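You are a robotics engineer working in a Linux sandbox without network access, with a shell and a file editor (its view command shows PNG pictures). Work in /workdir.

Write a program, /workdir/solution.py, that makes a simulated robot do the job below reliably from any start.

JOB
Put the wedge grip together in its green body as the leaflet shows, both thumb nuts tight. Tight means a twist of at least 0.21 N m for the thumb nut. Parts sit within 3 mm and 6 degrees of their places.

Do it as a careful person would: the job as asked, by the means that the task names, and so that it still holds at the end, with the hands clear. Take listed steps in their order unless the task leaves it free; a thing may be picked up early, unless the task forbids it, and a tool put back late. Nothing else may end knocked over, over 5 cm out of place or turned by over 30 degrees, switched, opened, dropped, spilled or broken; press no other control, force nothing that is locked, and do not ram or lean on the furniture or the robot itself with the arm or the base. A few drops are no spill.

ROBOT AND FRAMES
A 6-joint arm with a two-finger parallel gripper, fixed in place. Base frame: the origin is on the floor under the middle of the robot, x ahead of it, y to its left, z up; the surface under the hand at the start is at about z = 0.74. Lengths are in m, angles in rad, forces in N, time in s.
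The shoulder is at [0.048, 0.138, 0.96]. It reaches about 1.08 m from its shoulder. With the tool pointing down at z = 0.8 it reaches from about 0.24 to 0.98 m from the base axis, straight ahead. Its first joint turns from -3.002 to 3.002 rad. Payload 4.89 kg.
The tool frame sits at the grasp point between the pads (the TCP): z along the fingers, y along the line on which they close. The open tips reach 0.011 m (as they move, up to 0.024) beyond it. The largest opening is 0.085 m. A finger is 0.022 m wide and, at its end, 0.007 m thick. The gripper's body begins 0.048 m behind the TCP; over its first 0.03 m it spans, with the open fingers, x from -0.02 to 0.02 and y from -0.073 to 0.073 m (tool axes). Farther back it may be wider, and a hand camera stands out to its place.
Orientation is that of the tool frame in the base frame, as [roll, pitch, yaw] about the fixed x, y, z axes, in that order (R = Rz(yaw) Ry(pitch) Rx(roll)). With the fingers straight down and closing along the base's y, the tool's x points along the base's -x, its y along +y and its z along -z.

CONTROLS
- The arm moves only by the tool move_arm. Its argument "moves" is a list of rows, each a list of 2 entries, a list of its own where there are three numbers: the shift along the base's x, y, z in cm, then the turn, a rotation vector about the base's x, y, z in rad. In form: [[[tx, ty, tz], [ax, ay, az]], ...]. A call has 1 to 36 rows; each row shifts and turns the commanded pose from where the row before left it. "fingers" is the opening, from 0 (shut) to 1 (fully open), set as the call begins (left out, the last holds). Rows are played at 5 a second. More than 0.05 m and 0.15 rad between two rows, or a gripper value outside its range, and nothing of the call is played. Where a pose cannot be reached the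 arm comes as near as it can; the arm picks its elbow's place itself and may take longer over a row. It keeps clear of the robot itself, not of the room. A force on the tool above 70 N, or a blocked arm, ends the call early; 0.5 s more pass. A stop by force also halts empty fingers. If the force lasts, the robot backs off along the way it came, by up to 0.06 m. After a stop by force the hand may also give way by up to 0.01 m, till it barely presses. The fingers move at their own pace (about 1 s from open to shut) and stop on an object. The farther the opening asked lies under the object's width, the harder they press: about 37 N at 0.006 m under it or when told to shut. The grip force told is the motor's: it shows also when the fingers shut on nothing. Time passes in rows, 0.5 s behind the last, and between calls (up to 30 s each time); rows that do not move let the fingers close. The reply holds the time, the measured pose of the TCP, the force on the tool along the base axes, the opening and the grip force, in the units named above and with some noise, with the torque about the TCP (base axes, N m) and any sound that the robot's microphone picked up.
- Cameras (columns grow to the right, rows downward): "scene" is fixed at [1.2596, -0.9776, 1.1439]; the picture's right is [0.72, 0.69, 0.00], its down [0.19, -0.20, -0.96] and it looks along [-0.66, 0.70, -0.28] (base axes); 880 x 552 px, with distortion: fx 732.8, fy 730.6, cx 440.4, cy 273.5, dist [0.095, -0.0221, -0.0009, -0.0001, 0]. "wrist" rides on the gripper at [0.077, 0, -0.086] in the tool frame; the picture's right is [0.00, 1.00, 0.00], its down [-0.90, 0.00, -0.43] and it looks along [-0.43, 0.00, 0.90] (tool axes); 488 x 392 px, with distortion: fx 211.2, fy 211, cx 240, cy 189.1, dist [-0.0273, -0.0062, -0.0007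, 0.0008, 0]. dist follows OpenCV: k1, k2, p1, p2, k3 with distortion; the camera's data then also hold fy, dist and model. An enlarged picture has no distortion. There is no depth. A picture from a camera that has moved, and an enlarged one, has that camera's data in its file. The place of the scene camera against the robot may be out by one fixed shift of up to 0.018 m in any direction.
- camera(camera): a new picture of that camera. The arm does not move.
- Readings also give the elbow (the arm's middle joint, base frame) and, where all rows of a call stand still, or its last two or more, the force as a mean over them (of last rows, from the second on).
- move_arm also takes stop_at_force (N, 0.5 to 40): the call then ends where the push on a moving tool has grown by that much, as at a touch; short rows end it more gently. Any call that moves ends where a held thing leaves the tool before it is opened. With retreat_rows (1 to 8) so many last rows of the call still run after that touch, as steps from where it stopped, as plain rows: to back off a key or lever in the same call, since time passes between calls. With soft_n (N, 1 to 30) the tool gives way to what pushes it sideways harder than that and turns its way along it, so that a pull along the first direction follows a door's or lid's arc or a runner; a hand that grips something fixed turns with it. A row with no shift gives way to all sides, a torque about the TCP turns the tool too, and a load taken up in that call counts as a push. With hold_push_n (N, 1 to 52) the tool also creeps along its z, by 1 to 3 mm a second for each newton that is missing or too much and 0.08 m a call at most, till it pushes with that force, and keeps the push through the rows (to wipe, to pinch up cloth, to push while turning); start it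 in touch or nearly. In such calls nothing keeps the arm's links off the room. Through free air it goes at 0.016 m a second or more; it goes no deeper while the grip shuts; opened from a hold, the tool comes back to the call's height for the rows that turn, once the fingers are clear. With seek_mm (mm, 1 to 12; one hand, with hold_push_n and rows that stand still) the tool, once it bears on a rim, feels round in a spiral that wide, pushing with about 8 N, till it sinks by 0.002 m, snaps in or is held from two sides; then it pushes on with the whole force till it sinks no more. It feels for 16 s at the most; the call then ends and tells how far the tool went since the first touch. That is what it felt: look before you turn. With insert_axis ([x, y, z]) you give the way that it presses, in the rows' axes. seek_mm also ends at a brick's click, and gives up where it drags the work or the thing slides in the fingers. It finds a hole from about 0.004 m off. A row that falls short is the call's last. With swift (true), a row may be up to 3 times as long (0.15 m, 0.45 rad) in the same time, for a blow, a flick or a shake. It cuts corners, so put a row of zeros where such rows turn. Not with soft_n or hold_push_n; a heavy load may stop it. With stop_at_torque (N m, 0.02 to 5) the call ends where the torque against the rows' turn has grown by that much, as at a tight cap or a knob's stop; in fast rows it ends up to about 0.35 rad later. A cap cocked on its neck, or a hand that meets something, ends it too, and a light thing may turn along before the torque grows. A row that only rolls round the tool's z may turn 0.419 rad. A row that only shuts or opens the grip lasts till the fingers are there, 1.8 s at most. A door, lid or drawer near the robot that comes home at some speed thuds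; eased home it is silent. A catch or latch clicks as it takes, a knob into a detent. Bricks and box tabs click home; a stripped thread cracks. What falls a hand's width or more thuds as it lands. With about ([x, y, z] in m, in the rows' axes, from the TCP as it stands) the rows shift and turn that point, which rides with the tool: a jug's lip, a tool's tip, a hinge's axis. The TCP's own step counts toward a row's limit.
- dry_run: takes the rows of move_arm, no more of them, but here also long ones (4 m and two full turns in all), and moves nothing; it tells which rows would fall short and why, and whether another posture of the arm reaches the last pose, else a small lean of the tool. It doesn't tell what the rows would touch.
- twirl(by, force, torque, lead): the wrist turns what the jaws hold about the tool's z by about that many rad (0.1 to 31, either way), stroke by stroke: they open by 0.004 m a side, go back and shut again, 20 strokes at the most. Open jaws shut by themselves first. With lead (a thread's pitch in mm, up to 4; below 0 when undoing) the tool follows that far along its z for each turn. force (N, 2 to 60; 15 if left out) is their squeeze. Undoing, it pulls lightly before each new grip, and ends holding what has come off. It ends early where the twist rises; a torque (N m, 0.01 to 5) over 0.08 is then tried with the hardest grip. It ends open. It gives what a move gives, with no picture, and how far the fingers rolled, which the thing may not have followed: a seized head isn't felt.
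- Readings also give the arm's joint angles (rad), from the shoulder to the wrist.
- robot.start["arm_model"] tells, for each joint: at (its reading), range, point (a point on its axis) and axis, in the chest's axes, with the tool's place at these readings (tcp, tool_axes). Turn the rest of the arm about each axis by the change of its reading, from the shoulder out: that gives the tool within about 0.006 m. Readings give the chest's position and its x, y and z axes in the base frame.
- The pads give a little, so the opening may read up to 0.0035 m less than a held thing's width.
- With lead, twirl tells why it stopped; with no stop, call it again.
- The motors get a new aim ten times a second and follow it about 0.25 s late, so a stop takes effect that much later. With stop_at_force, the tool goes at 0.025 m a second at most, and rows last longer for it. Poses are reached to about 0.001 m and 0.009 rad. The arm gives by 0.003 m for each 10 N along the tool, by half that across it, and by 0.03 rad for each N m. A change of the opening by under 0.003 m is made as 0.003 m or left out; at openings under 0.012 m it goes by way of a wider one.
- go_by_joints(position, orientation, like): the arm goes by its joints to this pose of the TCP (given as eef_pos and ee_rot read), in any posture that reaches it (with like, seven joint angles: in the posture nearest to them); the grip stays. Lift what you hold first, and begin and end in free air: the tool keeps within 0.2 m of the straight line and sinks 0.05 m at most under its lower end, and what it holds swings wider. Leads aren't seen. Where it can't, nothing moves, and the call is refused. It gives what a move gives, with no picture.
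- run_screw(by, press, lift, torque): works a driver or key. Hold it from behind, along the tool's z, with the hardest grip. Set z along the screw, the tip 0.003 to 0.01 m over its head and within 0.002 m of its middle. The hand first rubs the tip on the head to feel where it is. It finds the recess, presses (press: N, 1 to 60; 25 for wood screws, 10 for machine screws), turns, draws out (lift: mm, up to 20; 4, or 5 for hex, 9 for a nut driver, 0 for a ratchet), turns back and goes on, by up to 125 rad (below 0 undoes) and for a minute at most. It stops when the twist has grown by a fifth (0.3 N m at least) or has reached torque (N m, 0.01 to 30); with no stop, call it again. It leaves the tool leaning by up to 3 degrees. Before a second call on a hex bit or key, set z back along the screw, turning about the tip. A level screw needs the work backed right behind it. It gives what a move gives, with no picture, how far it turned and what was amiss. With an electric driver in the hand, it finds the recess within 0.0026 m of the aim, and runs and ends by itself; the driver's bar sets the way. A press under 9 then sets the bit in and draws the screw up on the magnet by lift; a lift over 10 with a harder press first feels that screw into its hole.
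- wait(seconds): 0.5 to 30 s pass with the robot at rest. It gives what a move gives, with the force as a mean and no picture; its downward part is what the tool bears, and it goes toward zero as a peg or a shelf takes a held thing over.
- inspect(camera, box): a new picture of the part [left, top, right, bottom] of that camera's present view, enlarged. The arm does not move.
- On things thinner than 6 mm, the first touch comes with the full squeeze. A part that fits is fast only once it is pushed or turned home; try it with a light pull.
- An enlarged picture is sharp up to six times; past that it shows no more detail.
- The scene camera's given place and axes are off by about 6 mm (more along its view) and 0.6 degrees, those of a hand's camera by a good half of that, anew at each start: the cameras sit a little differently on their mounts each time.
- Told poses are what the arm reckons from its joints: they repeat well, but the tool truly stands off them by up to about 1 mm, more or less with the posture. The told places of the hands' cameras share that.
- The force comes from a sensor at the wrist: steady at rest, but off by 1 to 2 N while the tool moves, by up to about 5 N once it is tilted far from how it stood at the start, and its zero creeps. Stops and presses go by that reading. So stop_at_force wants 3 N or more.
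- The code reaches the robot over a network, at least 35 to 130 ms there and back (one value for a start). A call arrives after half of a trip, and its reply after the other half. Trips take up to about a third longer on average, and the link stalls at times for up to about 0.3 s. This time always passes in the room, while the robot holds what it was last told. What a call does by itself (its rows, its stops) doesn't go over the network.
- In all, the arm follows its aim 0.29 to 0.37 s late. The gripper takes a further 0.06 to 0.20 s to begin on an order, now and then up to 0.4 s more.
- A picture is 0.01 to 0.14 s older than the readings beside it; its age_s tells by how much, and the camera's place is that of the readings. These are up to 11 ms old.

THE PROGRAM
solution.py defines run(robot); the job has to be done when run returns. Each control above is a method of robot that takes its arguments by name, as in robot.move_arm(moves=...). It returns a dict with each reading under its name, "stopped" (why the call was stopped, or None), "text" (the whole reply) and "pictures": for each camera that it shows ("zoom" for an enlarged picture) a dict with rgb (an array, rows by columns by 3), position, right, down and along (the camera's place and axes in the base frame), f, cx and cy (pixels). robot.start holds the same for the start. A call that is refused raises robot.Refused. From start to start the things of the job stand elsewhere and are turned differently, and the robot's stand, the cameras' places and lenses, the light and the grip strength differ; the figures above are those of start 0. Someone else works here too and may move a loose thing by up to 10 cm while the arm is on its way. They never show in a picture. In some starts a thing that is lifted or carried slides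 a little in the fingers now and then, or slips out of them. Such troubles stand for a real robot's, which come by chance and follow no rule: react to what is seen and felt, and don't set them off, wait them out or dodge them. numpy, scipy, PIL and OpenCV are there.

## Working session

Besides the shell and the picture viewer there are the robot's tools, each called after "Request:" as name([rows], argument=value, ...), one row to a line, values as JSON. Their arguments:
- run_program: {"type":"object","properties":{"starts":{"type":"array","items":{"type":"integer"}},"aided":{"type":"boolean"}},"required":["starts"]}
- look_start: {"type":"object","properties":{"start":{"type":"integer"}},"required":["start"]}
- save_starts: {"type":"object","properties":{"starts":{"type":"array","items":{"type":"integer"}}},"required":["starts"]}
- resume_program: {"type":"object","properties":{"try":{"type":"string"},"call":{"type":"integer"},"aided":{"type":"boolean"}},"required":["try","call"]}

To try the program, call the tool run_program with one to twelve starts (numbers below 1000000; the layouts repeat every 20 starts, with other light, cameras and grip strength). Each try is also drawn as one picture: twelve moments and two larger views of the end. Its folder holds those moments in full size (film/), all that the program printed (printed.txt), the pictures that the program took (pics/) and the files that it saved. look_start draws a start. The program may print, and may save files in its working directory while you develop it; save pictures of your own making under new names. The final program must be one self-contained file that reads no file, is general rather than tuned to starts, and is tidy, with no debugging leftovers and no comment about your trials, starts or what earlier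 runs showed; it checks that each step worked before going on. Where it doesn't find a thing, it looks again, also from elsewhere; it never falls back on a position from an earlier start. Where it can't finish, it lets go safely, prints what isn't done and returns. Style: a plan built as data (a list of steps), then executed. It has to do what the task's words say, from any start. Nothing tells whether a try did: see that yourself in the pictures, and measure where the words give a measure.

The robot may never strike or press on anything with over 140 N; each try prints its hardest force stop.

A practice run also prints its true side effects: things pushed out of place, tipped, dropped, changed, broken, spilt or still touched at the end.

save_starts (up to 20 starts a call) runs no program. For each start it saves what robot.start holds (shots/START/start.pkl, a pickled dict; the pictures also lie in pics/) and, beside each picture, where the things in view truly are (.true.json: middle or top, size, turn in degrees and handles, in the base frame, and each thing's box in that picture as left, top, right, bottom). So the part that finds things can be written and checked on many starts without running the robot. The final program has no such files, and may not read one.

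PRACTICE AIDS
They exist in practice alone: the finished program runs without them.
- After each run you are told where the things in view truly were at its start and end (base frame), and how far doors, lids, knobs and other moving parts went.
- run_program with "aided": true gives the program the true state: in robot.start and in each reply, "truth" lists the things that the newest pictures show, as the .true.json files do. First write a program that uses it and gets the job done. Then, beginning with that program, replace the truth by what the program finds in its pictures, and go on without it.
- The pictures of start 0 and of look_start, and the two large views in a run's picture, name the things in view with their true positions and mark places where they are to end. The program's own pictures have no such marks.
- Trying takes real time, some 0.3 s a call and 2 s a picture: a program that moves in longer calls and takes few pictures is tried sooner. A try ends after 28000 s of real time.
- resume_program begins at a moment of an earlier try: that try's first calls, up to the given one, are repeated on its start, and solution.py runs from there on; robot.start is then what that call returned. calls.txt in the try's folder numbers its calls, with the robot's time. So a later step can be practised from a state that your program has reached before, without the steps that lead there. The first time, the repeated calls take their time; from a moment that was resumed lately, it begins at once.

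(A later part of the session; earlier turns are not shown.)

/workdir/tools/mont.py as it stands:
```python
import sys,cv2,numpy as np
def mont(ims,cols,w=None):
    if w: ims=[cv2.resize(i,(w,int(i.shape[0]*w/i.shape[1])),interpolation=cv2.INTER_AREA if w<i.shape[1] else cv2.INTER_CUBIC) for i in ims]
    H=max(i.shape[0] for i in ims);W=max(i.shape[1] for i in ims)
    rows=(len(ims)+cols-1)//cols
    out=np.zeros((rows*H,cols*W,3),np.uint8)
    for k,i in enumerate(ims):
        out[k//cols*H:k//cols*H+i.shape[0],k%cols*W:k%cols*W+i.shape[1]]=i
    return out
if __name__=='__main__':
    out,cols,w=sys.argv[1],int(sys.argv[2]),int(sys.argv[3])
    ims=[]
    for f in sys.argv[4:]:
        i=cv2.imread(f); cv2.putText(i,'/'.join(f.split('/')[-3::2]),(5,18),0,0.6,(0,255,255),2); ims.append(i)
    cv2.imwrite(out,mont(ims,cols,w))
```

```bash
cd /workdir; cat src/50_find.py src/60_grasp.py
```

```text
# ---------------------------------------------------------------- finding things

SURE = 0.6


def upright(spot, yaw):
    return pose(spot, rot(yaw * EZ))


def yaw_of(T):
    return np.arctan2(T[1, 0], T[0, 0])


def block(T, half):
    """The corners of a box round a pose."""
    return apply(T, np.array(list(itertools.product((-1, 1), repeat=3))) * half)


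def green_tint(light, red, blue):
    return (red < -0.17) & (blue < 0.02)


def cloth_tint(light, red, blue):
    return (blue < -0.5) & (red < 0.22)


def find_standing(shape, views, spot, shifts, yaws, slack, screens=(), lift=0.01):
    """The best supported pose of a big thing that stands on the table near a spot, and its support."""
    found = []
    for guess in best_guesses(shape, views, [upright(spot, yaw) for yaw in yaws], shifts, slack, 5, screens):
        T = fit(shape, views, guess, narrowing(1.5 * slack, MM), level(0.02, 0.1, lift), screens)
        found.append((T, support(shape, views, T, screens, 0.5 * MM)))
    return max(found, key=lambda item: item[1])


def find_body(view, table):
    """The body's pose from one view, and its support."""
    spots = np.array([0.6, 0, table]) + grid(0.8, 0.008)
    spots = spots[view.sees(spots + 0.02 * EZ)]
    green = cv2.blur(view.tinted(green_tint, np.median(view.rgb, (0, 1))), (31, 31))
    spots = spots[view.sample(green, spots + 0.02 * EZ) > 0.25]
    if not len(spots):
        return None, 0.0
    return find_standing(BODY, [view], spots.mean(0), spots - spots.mean(0), np.radians(np.arange(0, 360, 7.5)), 0.005)


def table_grey(view, spot):
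    """The colour of the bare table round a spot."""
    points = spot + grid(0.45, 0.01)
    colours = view.sample(np.moveaxis(view.rgb, 2, 0), points[view.sees(points)]).T + 3.0
    gaudy = colours.max(1) / colours.min(1)
    return np.median(colours[gaudy <= np.percentile(gaudy, 30)], 0)


def best_views(views, point, screens, most=3):
    """The sharpest views that show a point, each from a place of its own."""
    chosen, ring = [], point + grid(0.025, 0.008)
    for view in sorted(views, key=lambda v: -v.scale(point)):
        if len(chosen) < most and view.inside(view.project(ring), 3).all() and view.sees(ring, screens).mean() > 0.4 \
                and all(np.linalg.norm(view.eye - v.eye) > 0.02 for v in chosen):
            chosen.append(view)
    return chosen


class Part(Thing):
    """A part of the grip, and the views that last showed it."""

    def __init__(self, kind, T, berth=2 * MM):
        super().__init__(kind.shape, T, berth)
        self.kind, self.seat, self.views = kind, None, []


class Room:
    """What stands where, and the looking that finds it out."""

    def __init__(self, arm, eyes):
        self.arm, self.eyes = arm, eyes
        self.body = self.leaflet = self.grey = None
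        self.boards, self.clutter, self.parts, self.refuted = {}, {}, [], []

    def things(self, *but):
        known = [self.body, self.leaflet, *self.boards.values(), *self.clutter.values(), *self.parts]
        return [thing for thing in known if thing is not None and thing not in but]

    def screens(self, *but):
        return [hull for thing in self.things(*but) if thing.least < 0 for hull in thing.hulls]

    def floor(self, spots):
        """The spots, each at the height of what a part would rest on there."""
        slabs = [board.hulls[0] for board in self.boards.values()]
        slabs += [RACK.at(board.T) for board in self.boards.values() if board.shape is PIN_BOARD]
        spots = np.c_[spots[:, :2], np.full(len(spots), self.arm.table)]
        for slab in slabs:
            top = slab.corners[:, 2].max()
            spots[slab.gap(np.c_[spots[:, :2], np.full(len(spots), top - 2 * MM)]) < 0, 2] = top
        return spots

    # ------------------------------------------------------------ going and looking

    def go(self, goal, held=None, grip=None):
        """Goes to a pose by a clear way, with a part in the hand or without."""
        load = None if held is None else (held.shape, grip)
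        hang = 0.04 if held is None else goal[2, 3] - apply(goal @ grip, held.shape.corners)[:, 2].min()
        corners = self.arm.route(goal, self.things(held), self.arm.width, load, self.arm.table + 0.055 + hang)
        if corners is None:
            raise Trouble("there is no clear way for the arm")
        stopped = self.arm.travel(corners, 0.045 if held is None else 0.03)
        if stopped:
            raise Trouble(f"the arm was stopped on its way ({stopped})")

    def stand(self, target, away, others=(), tilts=(0, 0.35, -0.2), but=None):
        """Brings the hand's camera to where it sees the target, from another side than these other places."""
        things, screens, here = self.things(), self.screens(but), self.arm.joints(self.arm.aim)
        ring, stations = target + 0.01 * EZ + grid(0.02, 0.01), []
        for heading, slant, tilt in itertools.product(np.arange(0, 6.28, 0.393), (0.1, 0.3, 0.5), tilts):
            T = self.eyes.station(target, away, heading, slant, tilt)
            q, eye = self.arm.joints(T), self.eyes.place("wrist", T)[:3, 3]
            if q is not None:
                ray = unit(eye - target)
                alike = sum(max(0, 0.7 - np.arccos(min(ray @ unit(other - target), 1))) for other in others)
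                hidden = np.any([h.hides(ring, eye) for h in screens if h.in_way(target, 0.03, eye)] + [[False] * len(ring)], 0)
                swing = 0 if here is None else np.abs(q - here).max()
                stations.append((4 * alike + 4 * hidden.mean() + 0.25 * swing + 0.5 * abs(slant - tilt - 0.3), T))
        for _, T in sorted(stations, key=lambda item: item[0]):
            if min(self.arm.hand_gap(T, self.arm.width, things), self.arm.arm_gap(T, things)) > 0.02:
                return self.go(T)
        raise Trouble("the camera cannot be brought into view")

    def shoot(self, spot, half):
        """From where the hand stands: the whole view, and enlarged ones that cover a square round a spot."""
        count = 2 if half > 0.18 else 1
        axes = upright(spot, yaw_of(self.arm.T))
        tiles = [block(axes @ pose((x, y, 0.02)), [half / count + 0.02] * 2 + [0.02])
                 for x, y in itertools.product((np.arange(count) - (count - 1) / 2) * half, repeat=2)]
        return [self.eyes.take("wrist")] + [self.eyes.take("wrist", tile) for tile in tiles]

    # ------------------------------------------------------------ the body and what stands round it

    def find_fixtures(self, views, rough):
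        """Finds the leaflet and the tub, which stand behind the body and beside it."""
        B, berth = self.body.T, 0.02 if rough else 0.001
        yaws = yaw_of(B) + np.radians(np.arange(-24, 25, 4))
        for name, shape, place in (("leaflet", LEAFLET, (0, 0.25, 0)), ("tub", TUB, (0.48, 0.05, 0))):
            T, score = find_standing(shape, views, apply(B, place), grid(0.15, 0.008), yaws, 0.007, self.body.hulls,
                                     0.01 if rough else 0.001)
            T[2, 3] = self.arm.table
            if score > 0.3 and shape is LEAFLET:
                self.leaflet = Thing(shape, T, berth)
            elif score > 0.3:
                self.clutter.update(tub=Thing(shape, T, berth + 0.004), washing=Thing(WASHING, T, soft=True))

    def true_cameras(self):
        """Finds the body, and by it how the two cameras sit on their mounts."""
        for camera in ("scene", "wrist", "scene", "wrist", "scene", "wrist"):
            view = self.eyes.take(camera)
            B, score = find_body(view, self.arm.table)
            if score > 0.5:
                break
            if camera == "wrist":
                swung = turned(self.arm.aim, -0.6 * np.sign(self.arm.aim[1, 3]) * EZ, self.arm.foot)
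                self.arm.follow(self.arm.line(self.arm.aim, pose((*swung[:2, 3], self.arm.table + 0.35), swung[:3, :3])))
        else:
            raise Trouble("the green body is not to be seen")
        self.body = Thing(BODY, B, 0.02)
        self.find_fixtures([view], rough=True)
        self.body.put(shifted(B, (self.arm.table - B[2, 3]) * EZ))
        top, views = self.body.T @ pose((0, 0, 0.035)), []
        for away, tilt in ((0.28, 0), (0.22, 0.45), (0.28, 0), (0.22, 0.45)):
            self.stand(top[:3, 3], away, [v.eye for v in views], (tilt,), self.body)
            views.append(self.eyes.take("wrist", block(top, [0.12, 0.075, 0.035])))
        B, _ = find_standing(BODY, views, self.body.T[:3, 3], grid(0.04, 0.003), [yaw_of(B)], 0.004)
        B = fit(BODY, views, B, narrowing(0.005) + [0.25 * MM] * 2, level(0.02, 0.1, 0.01), mount=self.eyes.mounts["wrist"])
        if min(support(BODY, [view], B) for view in views) < 0.45:
            raise Trouble("the hand's camera does not bear out where the body stands")
        self.body, self.arm.table = Thing(BODY, B), B[2, 3]
        return views

    def true_scene_camera(self):
        view, mount = self.eyes.take("scene", block(self.body.T @ pose((0, 0, 0.035)), [0.13, 0.08, 0.05])), self.eyes.mounts["scene"]
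        B = self.body.T
        seen, _ = find_standing(BODY, [view], B[:3, 3], grid(0.05, 0.003), [yaw_of(B)], 0.002, lift=0.02)
        mount[:3, 3] += view.told[:3, :3].T @ (B[:3, 3] - seen[:3, 3])
        fit(BODY, [view], B, narrowing(0.002), loose(1e-5, 1e-5), mount=mount)
        self.eyes.scene_true = support(BODY, [view], B) > 0.55

    def find_boards(self, views):
        B, screens = self.body.T, self.body.hulls + (self.leaflet.hulls if self.leaflet else [])
        for shape, side in ((JAW_BOARD, -1), (PIN_BOARD, 1)):
            spot = apply(B, (0.255 * side, 0, 0))
            wide = best_views([v for v in views if v.whole], spot, screens)
            T, score = find_standing(shape, wide, spot, grid(0.13, 0.007), yaw_of(B) + np.radians(np.arange(-90, 90, 4)),
                                     0.006, screens, 0.001)
            if score > 0.45:
                self.boards[side] = Thing(shape, fit(shape, views, T, narrowing(0.002), level(0.01, 0.05, 1e-4), screens), 0.5 * MM)

    def find_cloth(self, views):
        """A heap of cloth is kept as a soft thing round what shows its colour."""
        spots = self.body.T[:3, 3] + 0.03 * EZ + grid(0.8, 0.01)
        votes = np.zeros(len(spots))
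        for view in (v for v in views if v.whole):
            shown = view.sample(cv2.blur(view.tinted(cloth_tint, self.grey), (15, 15)), spots) > 0.6
            votes += view.sees(spots, self.screens()) * np.where(shown, 1, -0.7)
        spots = spots[votes > 0.2]
        if len(spots) > 30:
            spots = spots[np.linalg.norm(spots - np.median(spots, 0), axis=1) < 0.12]
        if len(spots) > 30:
            rim = circle(0, 0, np.sqrt(len(spots) * 100 / np.pi) + 30, 12)
            self.clutter["cloth"] = Thing(Shape([prism(rim, 0, 100, 30)], step=4 * MM), pose(spots.mean(0) - 0.03 * EZ), soft=True)

    # ------------------------------------------------------------ the loose parts

    def judge(self, kind, views, T, screens):
        """How well the views bear out a part at this pose, by its edges and its colour."""
        shares = [0.0]
        for view in views:
            inner = apply(T, 0.75 * (kind.shape.frame - kind.shape.middle) + kind.shape.middle)
            inner = inner[view.sees(inner, screens)]
            if len(inner) > 10:
                shares.append(view.sample(view.tinted(kind.tint, self.grey), inner).mean())
        return support(kind.shape, views, T, screens, 0.4 * MM) - 0.4 * max(0, 0.5 - max(shares))

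    def locate(self, kind, views, spot, radius, ups, screens):
        """The best pose of a part that rests near a spot, flat or aslant, and its score."""
        def best_of(poses, give, count):
            guesses = best_guesses(kind.shape, views, poses, grid(radius, 2 * MM), 2 * MM, count, screens)
            fits = [fit(kind.shape, views, T, narrowing(3 * MM, 0.4 * MM), give, screens) for T in guesses]
            return [(self.judge(kind, views, T, screens), T) for T in fits]

        heights = np.unique(self.floor(spot + grid(kind.shape.radius, 0.005))[:, 2])
        lies = [R for up in ups for R in kind.lies(up)]
        found = [item for z in heights for item in
                 best_of([kind.resting(R, np.r_[spot[:2], z]) for R in lies], level(0.01, 0.3, 0.7 * MM), 4)]
        if max(score for score, _ in found) < (0.8 if len(heights) > 1 else SURE):
            slants = [rot(0.22 * rot(a * EZ) @ EX) for a in np.arange(6) * np.pi / 3]
            aslant = best_of([kind.resting(S @ R, np.r_[spot[:2], heights[0]]) for R in lies for S in slants],
                             [0.01, 0.01, 0.003, 0.2, 0.2, 0.3], 8)
            found += [(score - 0.04, T) for score, T in aslant]
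        return max(found, key=lambda item: item[0])

    def likely_spots(self, kind, views, spots, up, screens):
        """The spots that show the kind's colour, and corners round them."""
        height = np.ptp(kind.shape.corners @ up)
        points, likely = spots + 0.8 * height * EZ, np.zeros(len(spots), bool)
        for view in views:
            scale = view.f / max(view.eye[2] - self.arm.table, 0.1)
            tint = cv2.blur(view.tinted(kind.tint, self.grey), (int(0.35 * kind.shape.radius * scale) | 1,) * 2)
            edges = view.response(0.8 * kind.shape.radius * scale)
            busy = np.minimum(edges, np.roll(edges, BINS // 2, 0)).max(0) + (kind in (PUSHER, PLATE))
            here = (view.sample(tint, points) > 0.45) & (view.sample(busy, points) > 0.25)
            if here.any():
                here[here] = view.sees(points[here], screens)
            likely |= here
        return spots[likely]

    def detect(self, kind, views, spots, ups, wanted):
        """Adds the parts of a kind that the views show at these spots, up to the number wanted."""
        screens, spots = self.screens(), self.floor(spots)
        solid = [h for thing in self.things(*self.boards.values()) if thing.least < 0 for h in thing.hulls]
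        spots = spots[np.min([h.gap(spots + 5 * MM * EZ) for h in solid], 0) > 3 * MM]
        for other, place in self.refuted:
            if other is kind:
                spots = spots[np.linalg.norm(spots[:, :2] - place[:2], axis=1) > 0.012]
        leads = []
        for up in ups:
            likely = self.likely_spots(kind, views, spots, up, screens)
            cells = np.floor(likely / [0.07, 0.07, 0.004])
            for cell in np.unique(cells, axis=0):
                group = likely[np.all(cells == cell, 1)]
                middle = group.mean(0)
                seeing = best_views(views, middle + 0.02 * EZ, screens, 2)
                if seeing:
                    scores = sweep(kind.shape, seeing, [kind.resting(R, middle) for R in kind.lies(up)],
                                   group - middle, 3 * MM, screens).max(0)
                    leads.append((scores.max(), group[scores.argmax()]))
        tried, found = [], []
        for _, spot in sorted(leads, key=lambda lead: -lead[0]):
            if len(tried) == wanted + 4 or sum(score > 0.75 for score, _ in found) == wanted:
                break
            seeing = best_views(views, spot + 0.02 * EZ, screens)
            if seeing and all(np.linalg.norm(spot - other) > 0.015 for other in tried) \
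                    and all(part.gap(spot[None] + 5 * MM * EZ) > 0 for _, part in found):
                tried.append(spot)
                score, T = self.locate(kind, seeing, spot, 0.012, ups, screens)
                found.append((score, Part(kind, T)))
        for score, part in sorted(found, key=lambda item: -item[0]):
            if wanted and score > SURE - 0.05 and all(other.gap(part.frame) > -7 * MM and other.gap(part.middle[None]) > 0
                                                      for other in self.parts):
                self.parts.append(part)
                wanted -= 1

    def missing(self, kind):
        return kind.count - sum(part.kind is kind for part in self.parts)

    def survey(self, views=(), wanted=KINDS):
        """Looks over the table, again and from other sides, till all parts of the wanted kinds are found."""
        self.parts = [part for part in self.parts if part.seat is not None]
        B, views, taken = self.body.T, list(views), {}
        areas = [((0.25, 0), 0.14, 0.3), ((0, 0.06), 0.15, 0.32), ((-0.3, 0.02), 0.27, 0.4)]
        wider = [((0.3, 0), 0.22, 0.36), ((0, -0.2), 0.25, 0.38), ((0, 0.1), 0.22, 0.36), ((-0.35, 0), 0.33, 0.45)]
        for round_ in range(3):
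            for (x, y), half, away in wider if round_ else areas:
                spot = apply(B, (x, y, 0))
                for _ in range(1 if round_ else 2):
                    self.stand(spot, away, taken.setdefault(round(x * 3), []))
                    shots = self.shoot(spot, half)
                    taken[round(x * 3)].append(shots[0].eye)
                    views += shots
            if self.grey is None:
                self.true_scene_camera()
                wholes = [v for v in views if v.whole]
                self.grey = np.median([table_grey(view, B[:3, 3]) for view in wholes], 0)
                self.find_fixtures(wholes + [self.eyes.take("scene")], rough=False)
            self.find_boards(views)
            self.find_cloth(views)
            spots = apply(B, (-0.08, 0, 0)) + grid(0.62, 0.004)
            spots = spots[np.abs((spots - B[:3, 3]) @ B[:3, 1]) < 0.38]
            for kind in KINDS:
                if kind is PIN and 1 in self.boards and self.missing(kind):
                    sockets = apply(self.boards[1].T, np.c_[SOCKETS, [0, 0]] * MM)
                    self.detect(kind, views, np.vstack([s + grid(0.004, 0.002) for s in sockets]), [EZ], self.missing(kind))
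                if self.missing(kind) and (round_ or kind is not PIN):
                    self.detect(kind, views, spots, kind.ups if round_ else kind.ups[:kind.usual], self.missing(kind))
            if not any(self.missing(kind) for kind in wanted):
                return

    def examine(self, part, views):
        """Finds a part anew in these views; whether it is where it was thought to be."""
        screens = self.screens(part)
        T = fit(part.shape, views, part.T, narrowing(2 * MM), [0.005, 0.005, 0.002, 0.05, 0.05, 0.1], screens)
        score = self.judge(part.kind, views, T, screens)
        if score < 0.75:
            other = self.locate(part.kind, views, part.middle, 0.016, part.kind.ups, screens)
            if other[0] > score + 0.02:
                score, T = other[0], fit(part.shape, views, other[1], narrowing(MM), loose(0.003, 0.05), screens)
        if min(score, self.judge(part.kind, views[-1:], T, screens) + 0.08) < SURE - 0.05:
            return False
        part.put(T)
        part.views, part.berth = views, 0.0
        return True

    def close_view(self, part):
        return self.eyes.take("wrist", block(pose(part.middle), [0.7 * part.shape.radius + 0.014] * 2 + [0.02]))

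    def search(self, kind, spot):
        """Looks round a spot, then everywhere, for a part that is no longer where it was."""
        spot, views = np.r_[spot[:2], self.arm.table], []
        for _ in range(2):
            self.stand(spot, 0.3, [v.eye for v in views[:1]])
            views += self.shoot(spot, 0.15)
        for part in [p for p in self.parts if p.seat is None]:
            seeing = best_views(views, part.middle, self.screens(part))
            if seeing and self.judge(part.kind, seeing, fit(part.shape, seeing, part.T, narrowing(2 * MM, 0.4 * MM),
                                                            loose(0.003, 0.05), self.screens(part)), self.screens(part)) < 0.45:
                self.parts.remove(part)
        for other in sorted(KINDS, key=lambda k: k is not kind):
            if self.missing(other):
                self.detect(other, views, spot + grid(0.2, 0.003), other.ups, self.missing(other))
        if self.missing(kind):
            self.survey(wanted=[kind])

    def reckon_body(self, views, screens):
        """Takes the body, and all that goes by it, to be where the hand's camera now sees it."""
        B = fit(BODY, views, self.body.T, narrowing(1.5 * MM), [0.002, 0.002, 0.5 * MM, 0.002, 0.002, 0.005], screens)
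        if support(BODY, views, B, screens) < 0.4:
            B, score = find_standing(BODY, views, B[:3, 3], grid(0.11, 0.004), yaw_of(B) + np.arange(-4, 5) * 0.08, 0.003,
                                     screens, 0.001)
            if score < 0.4:
                raise Trouble("the body is not where it was")
        change = B @ inv(self.body.T)
        for thing in [self.body] + [part for part in self.parts if part.seat is not None]:
            thing.put(change @ thing.T)
        if np.linalg.norm(apply(change, self.body.middle) - self.body.middle) < 3 * MM:
            mount = self.eyes.mounts["scene"]
            mount[:] = inv(self.eyes.fixed) @ change @ self.eyes.fixed @ mount


# ---------------------------------------------------------------- choosing grasps

HOVER = pose((0, 0, -0.06))
Move = collections.namedtuple("Move", "cost start grasp opening end release seats")


class Planner:
    """Chooses how to take a part: straight to its seat if it can be, else to a free spot to take it anew."""

    def __init__(self, arm, room):
        self.arm, self.room = arm, room

    def strain(self, part, T, grasp, widest=0.007):
        """The cost of having the hand round a part that is at T, and the opening to use; no room costs infinity."""
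        tool, things = T @ grasp.pose, self.room.things(part)
        q = self.arm.joints(tool) if tool[2, 2] < -0.3 else None
        if q is None:
            return np.inf, None
        links = min(self.arm.arm_gap(S, things) for S in (tool, tool @ HOVER, shifted(tool, 0.04 * EZ)))
        shut = self.arm.hand_gap(tool, grasp.width, things) if links > 0.005 else -1
        cost = 0.5 * (1 + tool[2, 2]) + 20 * max(0.03 - links, 0) + max(abs(q[5]) - 2.6, 0) + 0.02 * abs(q[5])
        best = np.inf, None
        for spare in (widest, 0.004, 0.0025) if shut > 0.3 * MM else ():
            opening = min(grasp.width + 2 * spare, OPEN)
            gap = min(shut, self.arm.hand_gap(tool, opening, things), self.arm.hand_gap(tool @ HOVER, opening, things))
            tight = 100 * (widest - spare) + 300 * max(0.003 - gap, 0)
            if gap > 0.3 * MM and cost + tight < best[0] and self.arm.hand_gap(tool, opening, [Thing(part.shape, T)]) > 0:
                best = cost + tight, opening
        return best

    def easiest(self, part, poses, grasp, widest=0.007):
        """Of these poses of the part: the least strain, the pose that has it, and the opening."""
        tried = [(*self.strain(part, T, grasp, widest), T) for T in poses]
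        cost, opening, T = min(tried, key=lambda item: item[0])
        return cost, T, opening

    def direct(self, part, seat, like=None):
        """The best move from where the part is into its seat; None if there is none."""
        moves, same = [], [pose(R=S) for S in part.kind.same]
        for grasp in part.kind.holds if like is None else [like.grasp]:
            first, start, opening = self.easiest(part, [part.T @ S for S in same], grasp)
            if first < np.inf:
                second, end, release = self.easiest(part, [seat @ S for S in same], grasp, 0.004)
                moves.append(Move(grasp.cost + first + second, start, grasp, opening, end, release, True))
        return min((move for move in moves if move.cost < np.inf), key=lambda move: move.cost, default=None)

    def free_spot(self, part):
        """The spot before the body that has most room round it and is easy to reach."""
        things = [t for t in self.room.things(part) if t not in self.room.boards.values()]
        spots = apply(self.room.body.T, [(x, y, 0) for x in (-0.08, -0.04, 0, 0.04, 0.08) for y in (-0.13, -0.16, -0.2)])

        def merit(spot):
            over = self.room.eyes.station(spot, 0.15, np.arctan2(spot[1], spot[0]) + np.pi, 0.5)
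            edges = min([t.gap(spot[None] + 4 * MM * EZ) for t in self.room.boards.values()] + [0.06])
            return (min(min(t.gap(spot[None] + 0.02 * EZ) for t in things), 0.09) + edges
                    + 2 * min(self.arm.arm_gap(shifted(over, 0.03 * unit(spot * [1, 1, 0])), things), 0.03)
                    - 0.05 * np.linalg.norm(spot[:2]))
        return max(spots, key=merit)

    def carry_over(self, part, ups, spot):
        """The best move that lays the part at a spot with one of these sides up; None if there is none."""
        kind, options = part.kind, []
        turns = [S for S in kind.same if S[2, 2] > 0][:kind.spins]
        for S in turns:
            start = part.T @ pose(R=S)
            tools = start @ np.array([g.pose for g in kind.pinch_grasps])
            for up in ups:
                there = np.array([up @ S @ g.pose[:3, :3] for g in kind.pinch_grasps])
                fair = (np.maximum(tools[:, 2, 2], there[:, 2]) < -0.4) & (np.abs(tools[:, 2, 1]) < 0.45) & (np.abs(there[:, 1]) < 0.3)
                options += [(kind.pinch_grasps[i].cost + 0.5 * (2 + tools[i, 2, 2] + there[i, 2]), start, kind.pinch_grasps[i], S.T @ up)
                            for i in np.nonzero(fair)[0]]
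        best, outward = None, np.arctan2(spot[1], spot[0])
        for least, start, grasp, up in sorted(options, key=lambda option: option[0]):
            if best is not None and least > best.cost - 0.15:
                break
            R = Rotation.align_vectors([EZ], [up])[0].as_matrix()
            lowest = min(apply(T @ grasp.pose, hand_boxes(round(grasp.width / 2 / MM, 1))[1])[:, 2].min()
                         for T in (start, kind.resting(R, spot)))
            first, opening = self.strain(part, start, grasp) if lowest > self.arm.table + MM else (np.inf, None)
            if first < np.inf and (best is None or grasp.cost + first < best.cost):
                ends = [kind.resting(rot((outward + k * np.pi / 4) * EZ) @ R, spot) for k in range(8)]
                second, end, release = self.easiest(part, ends, grasp)
                if grasp.cost + first + second < (np.inf if best is None else best.cost):
                    best = Move(grasp.cost + first + second, start, grasp, opening, end, release, False)
        return best

    def choose(self, part, seat):
        """The next move for a part that is to end in this seat; None if it cannot be taken."""
        move = self.direct(part, seat)
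        if move is not None and move.cost < 3.5:
            return move
        ups, counts = part.kind.regrasps(seat[2, :3])
        now, spot = counts[np.argmax(ups @ part.T[2, :3])], self.free_spot(part)
        parked = np.linalg.norm(part.middle[:2] - spot[:2]) < 0.04
        for count in range(max(now - 1, 0), now + (not parked)):
            other = self.carry_over(part, ups[counts == count], spot)
            if other is not None and (move is None or other.cost < move.cost - 1):
                return other
        return move

    def again(self, part, seat, move):
        """The same move for a part that has been seen more exactly, or another if that one won't do."""
        start = part.kind.likest(part.T, move.start)
        cost, opening = self.strain(part, start, move.grasp)
        if cost < move.cost + 0.3 and angle_between(start, move.start) < 0.35:
            return move._replace(start=start, opening=opening)
        return self.choose(part, seat)
```

```bash
cd /workdir; cat src/70_job.py src/80_plan.py dev/hooks.py tools/lib.py tools/build.py
```

```text
# ---------------------------------------------------------------- doing the work

Step = collections.namedtuple("Step", "name kind seat lead finish")
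PITCH, TIGHT = 1.25, 0.3


class Fitter:
    """Takes the parts one by one and puts them in their seats."""

    def __init__(self, robot):
        self.robot, self.arm = robot, Arm(robot)
        self.eyes = Eyes(robot, self.arm)
        self.room = Room(self.arm, self.eyes)
        self.planner = Planner(self.arm, self.room)
        self.held = self.grip = self.held_width = None

    def look_round(self):
        self.room.survey(self.room.true_cameras())

    # ------------------------------------------------------------ taking and letting go

    def holding(self):
        return self.held is not None and self.arm.width > max(self.held_width - 0.012, 0.003)

    def creep(self, T, force):
        """Goes straight to a pose, stopping at a touch; whether it did."""
        return bool(self.arm.follow(self.arm.line(self.arm.aim, T, 0.004), stop_at_force=force))

    def seen_again(self, part, views):
        if not self.room.examine(part, views):
            self.room.parts.remove(part)
            self.room.search(part.kind, part.middle)
            raise Trouble(f"the {part.kind.name} was not where it had been seen")

    def take(self, part, seat, move):
        """Looks at a part from two sides, and grips and lifts it; gives the move that was begun."""
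        arm, room = self.arm, self.room
        room.stand(part.middle, 0.19, [self.eyes.place("wrist", move.start @ move.grasp.pose @ HOVER)[:3, 3]], but=part)
        views = [room.close_view(part)]
        self.seen_again(part, views)
        for _ in range(3):
            move = self.planner.again(part, seat, move)
            if move is None:
                raise Trouble(f"there is no room to take the {part.kind.name}")
            tool = move.start @ move.grasp.pose
            if len(views) > 1 and distance(tool @ HOVER, arm.aim) < 0.01 and angle_between(tool, arm.aim) < 0.15:
                break
            arm.fingers(move.opening)
            room.go(tool @ HOVER)
            views.append(room.close_view(part))
            self.seen_again(part, views)
        tool = part.kind.likest(part.T, move.start) @ move.grasp.pose
        arm.fingers(move.opening)
        arm.settle(tool @ HOVER, 0.5 * MM)
        if self.creep(tool @ pose((0, 0, -2 * MM)), 6):
            self.creep(tool @ HOVER, 20)
            raise Trouble(f"the fingers met something on their way to the {part.kind.name}")
        arm.settle(tool)
        arm.fingers(0)
        if not -0.0045 < arm.width - move.grasp.width < 0.0025:
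            found = arm.width
            arm.fingers(move.opening)
            self.creep(tool @ HOVER, 20)
            raise Trouble(f"the fingers shut to {found:.3f} m on the {part.kind.name}")
        self.held, self.held_width = part, arm.width
        self.grip = inv(arm.T) @ tool @ inv(move.grasp.pose)
        self.grip[1, 3] = inv(move.grasp.pose)[1, 3]
        if self.creep(shifted(arm.aim, 0.03 * EZ), 25) or not self.holding():
            raise Trouble(f"the {part.kind.name} did not come up")
        return move

    def let_go(self, opening):
        """Opens the fingers and draws them back from the part."""
        part, self.held = self.held, None
        part.put(self.arm.T @ self.grip)
        self.arm.fingers(opening)
        self.creep(self.arm.aim @ pose((0, 0, -0.025)), 12)
        self.arm.follow(self.arm.line(self.arm.aim, self.arm.aim @ pose((0, 0, -0.03))))

    # ------------------------------------------------------------ the part in the hand

    def look_at_grip(self):
        """Measures how the held part sits between the fingers; gives the hand camera's view."""
        part, tool = self.held, self.arm.T
        if not self.holding():
            raise Trouble(f"the {part.kind.name} has left the fingers")
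        guess, axes = tool @ self.grip, tool[:3, :3]
        room_round = apply(guess, part.shape.corners)
        room_round = np.vstack([room_round + d for d in 0.012 * np.vstack([np.eye(3), -np.eye(3)])])
        views = [self.eyes.take("wrist", room_round)]
        if self.eyes.scene_true and np.linalg.norm(guess[:3, 3] - self.room.body.middle) < 0.25:
            views.append(self.eyes.take("scene", room_round))
        screens = self.room.screens(part)
        swung = [turned(guess, a * axes[:, 1], apply(tool, (0, 0, 0.018))) for a in np.arange(-5, 6) * 0.09]
        slid = grid(0.014, 0.001)[:, [0, 2, 1]] @ axes.T
        found = []
        for T, handicap in [(guess, 0)] + [(T, 0.03) for T in best_guesses(part.shape, views, swung, slid, MM, 3, screens)]:
            T = fit(part.shape, views, T, narrowing(1.5 * MM), [2 * MM, 0.4 * MM, MM, 0.01, 0.05, part.kind.twist], screens, axes)
            found.append((support(part.shape, views, T, screens) - handicap, T))
        score, T = max(found, key=lambda item: item[0])
        if score > 0.35:
            self.grip = inv(tool) @ T
        part.put(tool @ self.grip)
        return views

    def set_down(self, end, opening):
        """Puts the held part down on the table."""
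        self.room.go(shifted(end, 0.025 * EZ) @ inv(self.grip), self.held, self.grip)
        self.look_at_grip()
        tool = end @ inv(self.grip)
        if self.arm.hand_gap(tool, self.arm.width, self.room.things(self.held)) < 0 or self.arm.joints(tool) is None:
            tool = shifted(self.arm.aim, -0.025 * EZ)
        self.arm.follow(self.arm.line(self.arm.aim, shifted(tool, 0.02 * EZ)))
        self.creep(shifted(tool, -0.02 * EZ), 4)
        self.let_go(opening)

    # ------------------------------------------------------------ seating

    def seat_of(self, step):
        """Where a step's part belongs: jaws and pins go by their carrier as it stands."""
        seat = self.room.body.T @ step.seat
        host = self.host_of(step)
        return seat if host is None else host.T @ inv(self.room.body.T @ host.seat) @ seat

    def host_of(self, step):
        carriers = [p for p in self.room.parts if p.kind is CARRIER and p.seat is not None and p.seat[0, 3] * step.seat[0, 3] > 0]
        return carriers[0] if carriers and step.kind in (JAW, PIN) else None

    def line_up(self, step, end, height):
        """Brings the held part to a height over its seat, by what the cameras show of both; gives the seat."""
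        arm, room, part = self.arm, self.room, self.held
        for _ in range(4):
            part.put(arm.T @ self.grip)
            wide = self.eyes.take("wrist", block(room.body.T @ pose((0, 0, 0.04)), [0.1, 0.056, 0.02]))
            room.reckon_body([wide], room.screens(room.body))
            views = self.look_at_grip()
            host = self.host_of(step)
            if host is not None:
                host.put(fit(host.shape, views + [wide], host.T, narrowing(MM), level(0.5 * MM, 0.01, 0.2 * MM), room.screens(host)))
            end = part.kind.likest(self.seat_of(step), end)
            if part.kind in (PIN, NUT):
                end = end @ pose(R=rot(rotvec(end[:3, :3].T @ part.T[:3, :3])[2] * EZ))
            tool = end @ inv(self.grip)
            if arm.hand_gap(tool, arm.width, room.things(part)) < -1.2 * MM or tool[2, 2] > -0.96 or arm.joints(tool) is None:
                raise Trouble(f"the {part.kind.name} has shifted too far in the fingers")
            above = shifted(end, height * EZ)
            if distance(above, part.T) < 0.5 * MM and angle_between(above, part.T) < 0.012:
                break
            arm.settle(above @ inv(self.grip))
        arm.settle(above @ inv(self.grip), 0.15 * MM)
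        return end

    def height_over(self, end):
        return (self.arm.T @ self.grip)[2, 3] - end[2, 3]

    def insert(self, step, move):
        """Lowers the held part into its seat, giving way where it catches."""
        arm = self.arm
        end = step.kind.likest(self.seat_of(step), move.end)
        self.room.go(shifted(end, (step.lead + 14) * MM * EZ) @ inv(self.grip), self.held, self.grip)
        for attempt in range(3):
            end = self.line_up(step, end, (step.lead + 3) * MM)
            start, free = arm.aim, arm.force
            for push in range(4):
                self.creep(shifted(arm.aim, -(self.height_over(end) + 2 * MM) * EZ), 8)
                if not self.holding():
                    raise Trouble(f"the {step.kind.name} has left the fingers")
                if self.height_over(end) < 1.2 * MM + step.kind.rides:
                    return end
                sideways = (arm.force - free) * [1, 1, 0]
                if np.linalg.norm(sideways) < 1:
                    break
                arm.follow([shifted(arm.aim, 0.5 * MM * unit(sideways) + 0.5 * MM * EZ)])
            self.creep(start, 25)
        raise Trouble(f"the {step.kind.name} does not go into its seat")

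    def check_seat(self, step, part):
        """Looks whether a part that was let go sits in its place."""
        room, screens = self.room, self.room.screens(part)
        views = [room.close_view(part)] + [self.eyes.take("scene", block(pose(part.middle), [0.04] * 3))] * self.eyes.scene_true
        T = fit(part.shape, views, part.T, narrowing(2 * MM), loose(2 * MM, 0.03), screens)
        seat = part.kind.likest(room.body.T @ step.seat, T)
        lean = np.arccos(min(abs(T[2, 2]), 1)) if part.kind in (PIN, NUT) else angle_between(T, seat)
        off = np.linalg.norm(apply(T, part.shape.middle) - apply(seat, part.shape.middle))
        score = support(part.shape, views, T, screens)
        part.put(T)
        if score < 0.35 or off > 2.3 * MM or lean > 0.07:
            raise Trouble(f"the {part.kind.name} does not sit in its place")
        part.seat = inv(room.body.T) @ seat

    def release(self, step, end, move):
        self.let_go(move.release)

    def screw_down(self, step, end, move):
        """Turns the nut down its stud till the twist tells that it is tight."""
        arm = self.arm
        for _ in range(6):
            arm.read(self.robot.twirl(by=31, torque=TIGHT, lead=PITCH))
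            arm.aim = arm.T
            if "twist" in str(arm.reply["stopped"]):
                break
        self.let_go(move.release)

    def fit_part(self, step):
        """One go at a step: as many regrasps as the part needs, then into its seat."""
        for _ in range(5):
            seat = self.seat_of(step)
            spare = [p for p in self.room.parts if p.kind is step.kind and p.seat is None]
            if not spare:
                self.room.survey(wanted=[step.kind])
                raise Trouble(f"no {step.kind.name} was in sight")
            right_way = [p for p in spare if max(p.T[2, :3] @ S @ seat[2, :3] for S in p.kind.same) > -0.7]
            moves = [(self.planner.choose(part, seat), part) for part in right_way or spare]
            moves = [(move, part) for move, part in moves if move is not None]
            if not moves:
                raise Trouble(f"there is no room to take the {step.kind.name}")
            move, part = min(moves, key=lambda item: item[0].cost + (not item[0].seats) * (
                2 + 4 * np.linalg.norm(item[1].middle - item[0].end[:3, 3])))
            move = self.take(part, seat, move)
            if move.seats:
                end = self.insert(step, move)
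                step.finish(self, step, end, move)
                return self.check_seat(step, part)
            self.set_down(move.end, move.release)
        raise Trouble(f"the {step.kind.name} could not be brought into the right grip")

    def recover(self):
        """After a trouble: puts down what is held, or looks for what has fallen."""
        part = self.held
        if part is not None and self.holding():
            self.creep(shifted(self.arm.aim, 0.02 * EZ), 25)
            now = self.arm.T @ self.grip
            ups, _ = part.kind.regrasps(EZ)
            R = Rotation.align_vectors([EZ], [now[:3, :3] @ ups[np.argmax(ups @ now[2, :3])]])[0].as_matrix()
            self.set_down(part.kind.resting(R @ now[:3, :3], self.planner.free_spot(part)), self.arm.width + 0.014)
        elif part is not None:
            self.held = None
            self.room.parts.remove(part)
            self.arm.follow(self.arm.line(self.arm.aim, shifted(self.arm.aim, 0.04 * EZ)))
            self.arm.fingers(OPEN)
            self.room.search(part.kind, self.arm.T[:3, 3])

    def do(self, step):
        """Does a step, with further goes after a trouble; whether it is done."""
        for _ in range(8):
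            try:
                if self.held is not None:
                    self.recover()
                self.fit_part(step)
                return True
            except Trouble as trouble:
                print(f"{step.name}: {trouble}")
        return False

    def stand_clear(self):
        self.arm.follow(self.arm.line(self.arm.aim, shifted(self.arm.aim, 0.08 * EZ)))


# ---------------------------------------------------------------- the plan

def pair(kind, x, z, lead, finish=Fitter.release, mirror=EZ):
    """The steps for the right and the left one of a pair."""
    return [Step(f"{side} {kind.name}", kind, pose(np.array([sign * x, AXIS_Y, z]) * MM, R), lead, finish)
            for side, sign, R in (("right", 1, np.eye(3)), ("left", -1, rot(np.pi * mirror)))]


# Each step: the part, its seat in the body's frame, and from how many mm over the seat it may touch.
PLAN = [
    Step(PUSHER.name, PUSHER, pose(np.array([0, 30.5, FLOOR + 17]) * MM), 24, Fitter.release),
    *pair(CARRIER, PIN_X, FLOOR + 17, 34, mirror=EY),
    *pair(JAW, 15.8, SLIDE + 19.5, 30),
    *pair(PIN, PIN_X, FLOOR + 25, 34),
    *pair(PLATE, PIN_X, BOSS + 2.5, 18),
    *pair(NUT, STUD_X, BOSS + 15.5, 13, Fitter.screw_down),
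]


def run(robot):
    fitter, left = Fitter(robot), list(PLAN)
    try:
        fitter.look_round()
        while left and fitter.do(left[0]):
            left.pop(0)
    except (Trouble, robot.Refused) as trouble:
        print(f"stopped: {trouble}")
    fitter.stand_clear()
    print("not done: " + ", ".join(step.name for step in left) if left else "the wedge grip is together")


# ======================= development hooks
import pickle as _pickle, time as _time, traceback as _tb
_LOG = []
_TXT = []
def _say(*a):
    _TXT.append(' '.join(str(x) for x in a))
def _v(x, k=1000, n=1): return str(np.round(np.asarray(x) * k, n).tolist())
def _pp(T): return _v(T[:3, 3]) + _v(np.degrees(Rotation.from_matrix(T[:3, :3]).as_euler('xyz')), 1)
class _Robot:
    def __init__(s, r): s.r, s.start, s.Refused, s.n, s.truth = r, r.start, r.Refused, 0, {}
    def __getattr__(s, name):
        def call(**k):
            s.n += 1
            o = getattr(s.r, name)(**k)
            if name in ('move_arm', 'twirl', 'wait'):
                _say(f'    #{s.n} {name}', len(k.get('moves', [])), {a: (round(b, 3) if isinstance(b, float) else b) for a, b in k.items() if a != 'moves'} or '', 't', o['time'], _v(o['eef_pos']), 'F', o['ft_force'], 'w', o['gripper_width'], o['grip_force'], o['stopped'] or '',
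                     *[l for l in o['text'].split('\n') if name == 'twirl' and not l.startswith(('time','eef','ee_','ft_','grip','joint','elbow','chest')) or 'sound' in l or 'heard' in l])
            else:
                pic = list(o['pictures'].values())[0]
                s.pic = pic
                if o.get('truth'): s.truth = o['truth']
            return o
        return call
_take = Eyes.take
def _take2(self, camera, points=None):
    v = _take(self, camera, points)
    v.id = len(_LOG)
    pic = dict(self.robot.pic); pic['rgb'] = cv2.imencode('.jpg', pic['rgb'], [1, 97, cv2.IMWRITE_JPEG_SAMPLING_FACTOR, cv2.IMWRITE_JPEG_SAMPLING_FACTOR_444])[1]
    _LOG.append(dict(tag=f'#{self.robot.n}', cam=camera, pic=pic, T=self.arm.T, w=self.arm.width, mount=self.mounts[camera].copy(), truth=self.robot.truth))
    return v
Eyes.take = _take2
_F = []
def _note(views, part, screens=None):
    for v in views:
        _LOG[v.id].setdefault('fits', []).append((part.kind.name, part.T.copy()))
        _LOG[v.id]['mount'] = v.mount.copy()
        _LOG[v.id]['room'] = _snap()
def _snap():
    r = _F[0].room
    return dict(body=r.body.T, leaflet=r.leaflet and r.leaflet.T, boards={k: b.T for k, b in r.boards.items()}, clutter={k: b.T for k, b in r.clutter.items()},
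                parts=[(p.kind.name, p.T, p.seat) for p in r.parts], grey=r.grey, table=r.arm.table)
def _err(part):
    tr = [t for t in (_F[0].robot.truth or []) if t['name'] == part.kind.name]
    if not tr: return ''
    t = min(tr, key=lambda t: np.linalg.norm(part.middle - t['centre']))
    return 'err' + _v(part.middle - t['centre']) + f" yaw {t['yaw']} tilt {t['tilt']}"
def _wrap(cls, name, after=None):
    f = getattr(cls, name)
    def g(self, *a, **k):
        t = _time.process_time()
        try:
            r = f(self, *a, **k)
        except Trouble as e:
            _say(f'  {name} TROUBLE {e}'); raise
        _say(f'  {name} [{_time.process_time() - t:.1f}s #{_F[0].robot.n}]', after(self, r, *a, **k) if after else '')
        return r
    setattr(cls, name, g)
def _mv(m): return 'None' if m is None else f"cost {m.cost:.2f} seats {m.seats} w {m.grasp.width*1e3:.0f} open {m.opening*1e3:.0f} rel {m.release*1e3:.0f} pick {_pp(m.start @ m.grasp.pose)} end {_pp(m.end @ m.grasp.pose)}"
def _ex(self, r, part, views):
    _note(views, part); sc = self.screens(part)
    return f"{r} {part.kind.name} {_pp(part.T)} views {[v.id for v in views]} {[round(float(self.judge(part.kind, [v], part.T, sc)), 2) for v in views]} {_err(part)}"
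def _gr(self, views):
    _note(views, self.held); sc = self.room.screens(self.held)
    return f"grip {_pp(self.grip)} views {[v.id for v in views]} {[round(float(support(self.held.shape, [v], self.held.T, sc)), 2) for v in views]} {_err(self.held)}"
def _sv(self, r, *a, **k):
    _LOG[-1]['room'] = _snap()
    return f"pics {len(_LOG)} body {_pp(self.body.T)} leaf {self.leaflet and _pp(self.leaflet.T)} boards {list(self.boards)} clutter {list(self.clutter)} scene {self.eyes.scene_true}" + ''.join(f"\n      {p.kind.name} {_v(p.middle)} up {_v(p.T[2,:3],1,2)}" for p in self.parts if p.seat is None)
_wrap(Room, 'survey', _sv); _wrap(Room, 'search', _sv); _wrap(Room, 'examine', _ex)
_wrap(Room, 'true_cameras', lambda s, r: _pp(s.eyes.mounts['wrist']))
_wrap(Room, 'reckon_body', lambda s, r, v, sc: _pp(s.body.T) + f' {support(BODY, v, s.body.T, sc):.2f}')
_wrap(Planner, 'choose', lambda s, r, *a: _mv(r))
_wrap(Fitter, 'take', lambda s, r, *a: _mv(r)); _wrap(Fitter, 'look_at_grip', _gr)
_wrap(Fitter, 'insert', lambda s, r, *a: f'height {s.height_over(r)*1e3:.1f}'); _wrap(Fitter, 'set_down'); _wrap(Fitter, 'recover')
_cs = Fitter.check_seat
def _cs2(self, step, part):
    n = len(_LOG)
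    try: return _cs(self, step, part)
    finally:
        for l in _LOG[n:]: l.setdefault('fits', []).append((part.kind.name, part.T.copy())); l['room'] = _snap()
        seat = part.kind.likest(self.room.body.T @ step.seat, part.T)
        _say('  SEAT', step.name, 'off', _v((part.middle - apply(seat, part.shape.middle)) @ self.room.body.T[:3, :3]), 'deg', round(np.degrees(angle_between(seat, part.T)), 1), 'views', list(range(n, len(_LOG))), _err(part))
Fitter.check_seat = _cs2
_do = Fitter.do
def _do2(self, step):
    _say('STEP', step.name, '#', self.robot.n)
    if STOP_AT and step.name == STOP_AT: return False
    return _do(self, step)
Fitter.do = _do2
_init = Fitter.__init__
def _init2(self, robot):
    _F[:] = [self]; _init(self, robot)
Fitter.__init__ = _init2
_run = run
STOP_AT = None
def run(robot):
    _LOG.clear(); _TXT.clear()
    try: _run(_Robot(robot))
    except Exception: print(_tb.format_exc()[-1200:])
    finally:
        _pickle.dump(_LOG, open('log.pkl', 'wb')); open('trace.txt', 'w').write('\n'.join(_TXT) + '\n')
import os; os.environ['OMP_NUM_THREADS']='1'; os.environ['OPENBLAS_NUM_THREADS']='1'
import glob,pickle,sys,json,time
for _f in sorted(glob.glob('/workdir/src/[0-9]*.py')): exec(compile(open(_f).read(),_f,'exec'))
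cv2.setNumThreads(1)
sys.path.insert(0,'/workdir/tools')
from mont import mont
np.set_printoptions(suppress=True,linewidth=200,precision=4)
def draw(v,items,k=1,screens=(),label=None):
    im=cv2.resize(v.rgb[...,::-1],None,fx=k,fy=k,interpolation=cv2.INTER_CUBIC)
    for S,T in items:
        for u in v.trace(S,T,screens)[1]:
            if np.abs(u).max()<5000: cv2.circle(im,tuple(np.int32(((u+.5)*k-.5)*16)),9,(0,0,255),-1,cv2.LINE_AA,4)
    if label: cv2.putText(im,str(label),(5,18),0,0.55,(0,255,255),2)
    return im
def truth(s):
    T={}
    for c in ('scene','wrist'):
        for t in json.load(open(f'/workdir/shots/{s}/pics/000_{c}.true.json'))['things']:
            T[(t['name'],tuple(t['centre']))]=t
    return list(T.values())
def yaw(T): return np.degrees(np.arctan2(T[1,0],T[0,0]))
STARTS=[s for s in range(20) if s!=5]
def load_log(s):
    f=sorted(glob.glob(f'/workdir/runs/00[678]_start{s}/log.pkl'))[-1]
    L=pickle.load(open(f,'rb')); mounts={'wrist':np.eye(4),'scene':np.eye(4)}
    tr={}
    for l in L:
        l['v']=View(l['pic'],mounts[l['cam']],hand_hulls(l['T'],l['w']))
        for t in l['truth'] or []: tr[(t['name'],tuple(t['centre']))]=t
    return L,mounts,list(tr.values())
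def tpose(t): return pose([*t['centre'][:2],0.74],rot(EZ*np.radians(t['yaw'])))
def calibrated(s):
    L,mounts,tr=load_log(s)
    B0=tpose([t for t in tr if t['name']=='grip body'][0])
    vs=[l['v'] for l in L if l['tag']=='body']
    B=fit(BODY,vs,B0,narrowing(.005)+[.00025]*2,level(.02,.1,.01),mount=mounts['wrist'])
    sv=[l['v'] for l in L if l['tag']=='scenebody']
    G,_=find_standing(BODY,sv,B[:3,3],grid(.05,.003),[np.radians(yaw(B))],.002)
    G=fit(BODY,sv,G,narrowing(.002),loose(.02,.02))
    m=mounts['scene']; told=sv[0].told
    m[:3,3]=told[:3,:3].T@(B[:3,3]-G[:3,3])
    fit(BODY,sv,B,narrowing(.002),loose(1e-5,1e-5),mount=m)
    return L,mounts,tr,B,B0
LOGS=[0,1,2,3,4,6,7,8,9,10,11,12]
import glob,sys
parts=[open(f).read() for f in sorted(glob.glob('/workdir/src/[0-9]*.py'))]+[open(f).read() for f in sys.argv[1:]]
s=''.join(parts); compile(s,'solution.py','exec'); open('/workdir/solution.py','w').write(s); print(s.count('\n'),'lines')
```

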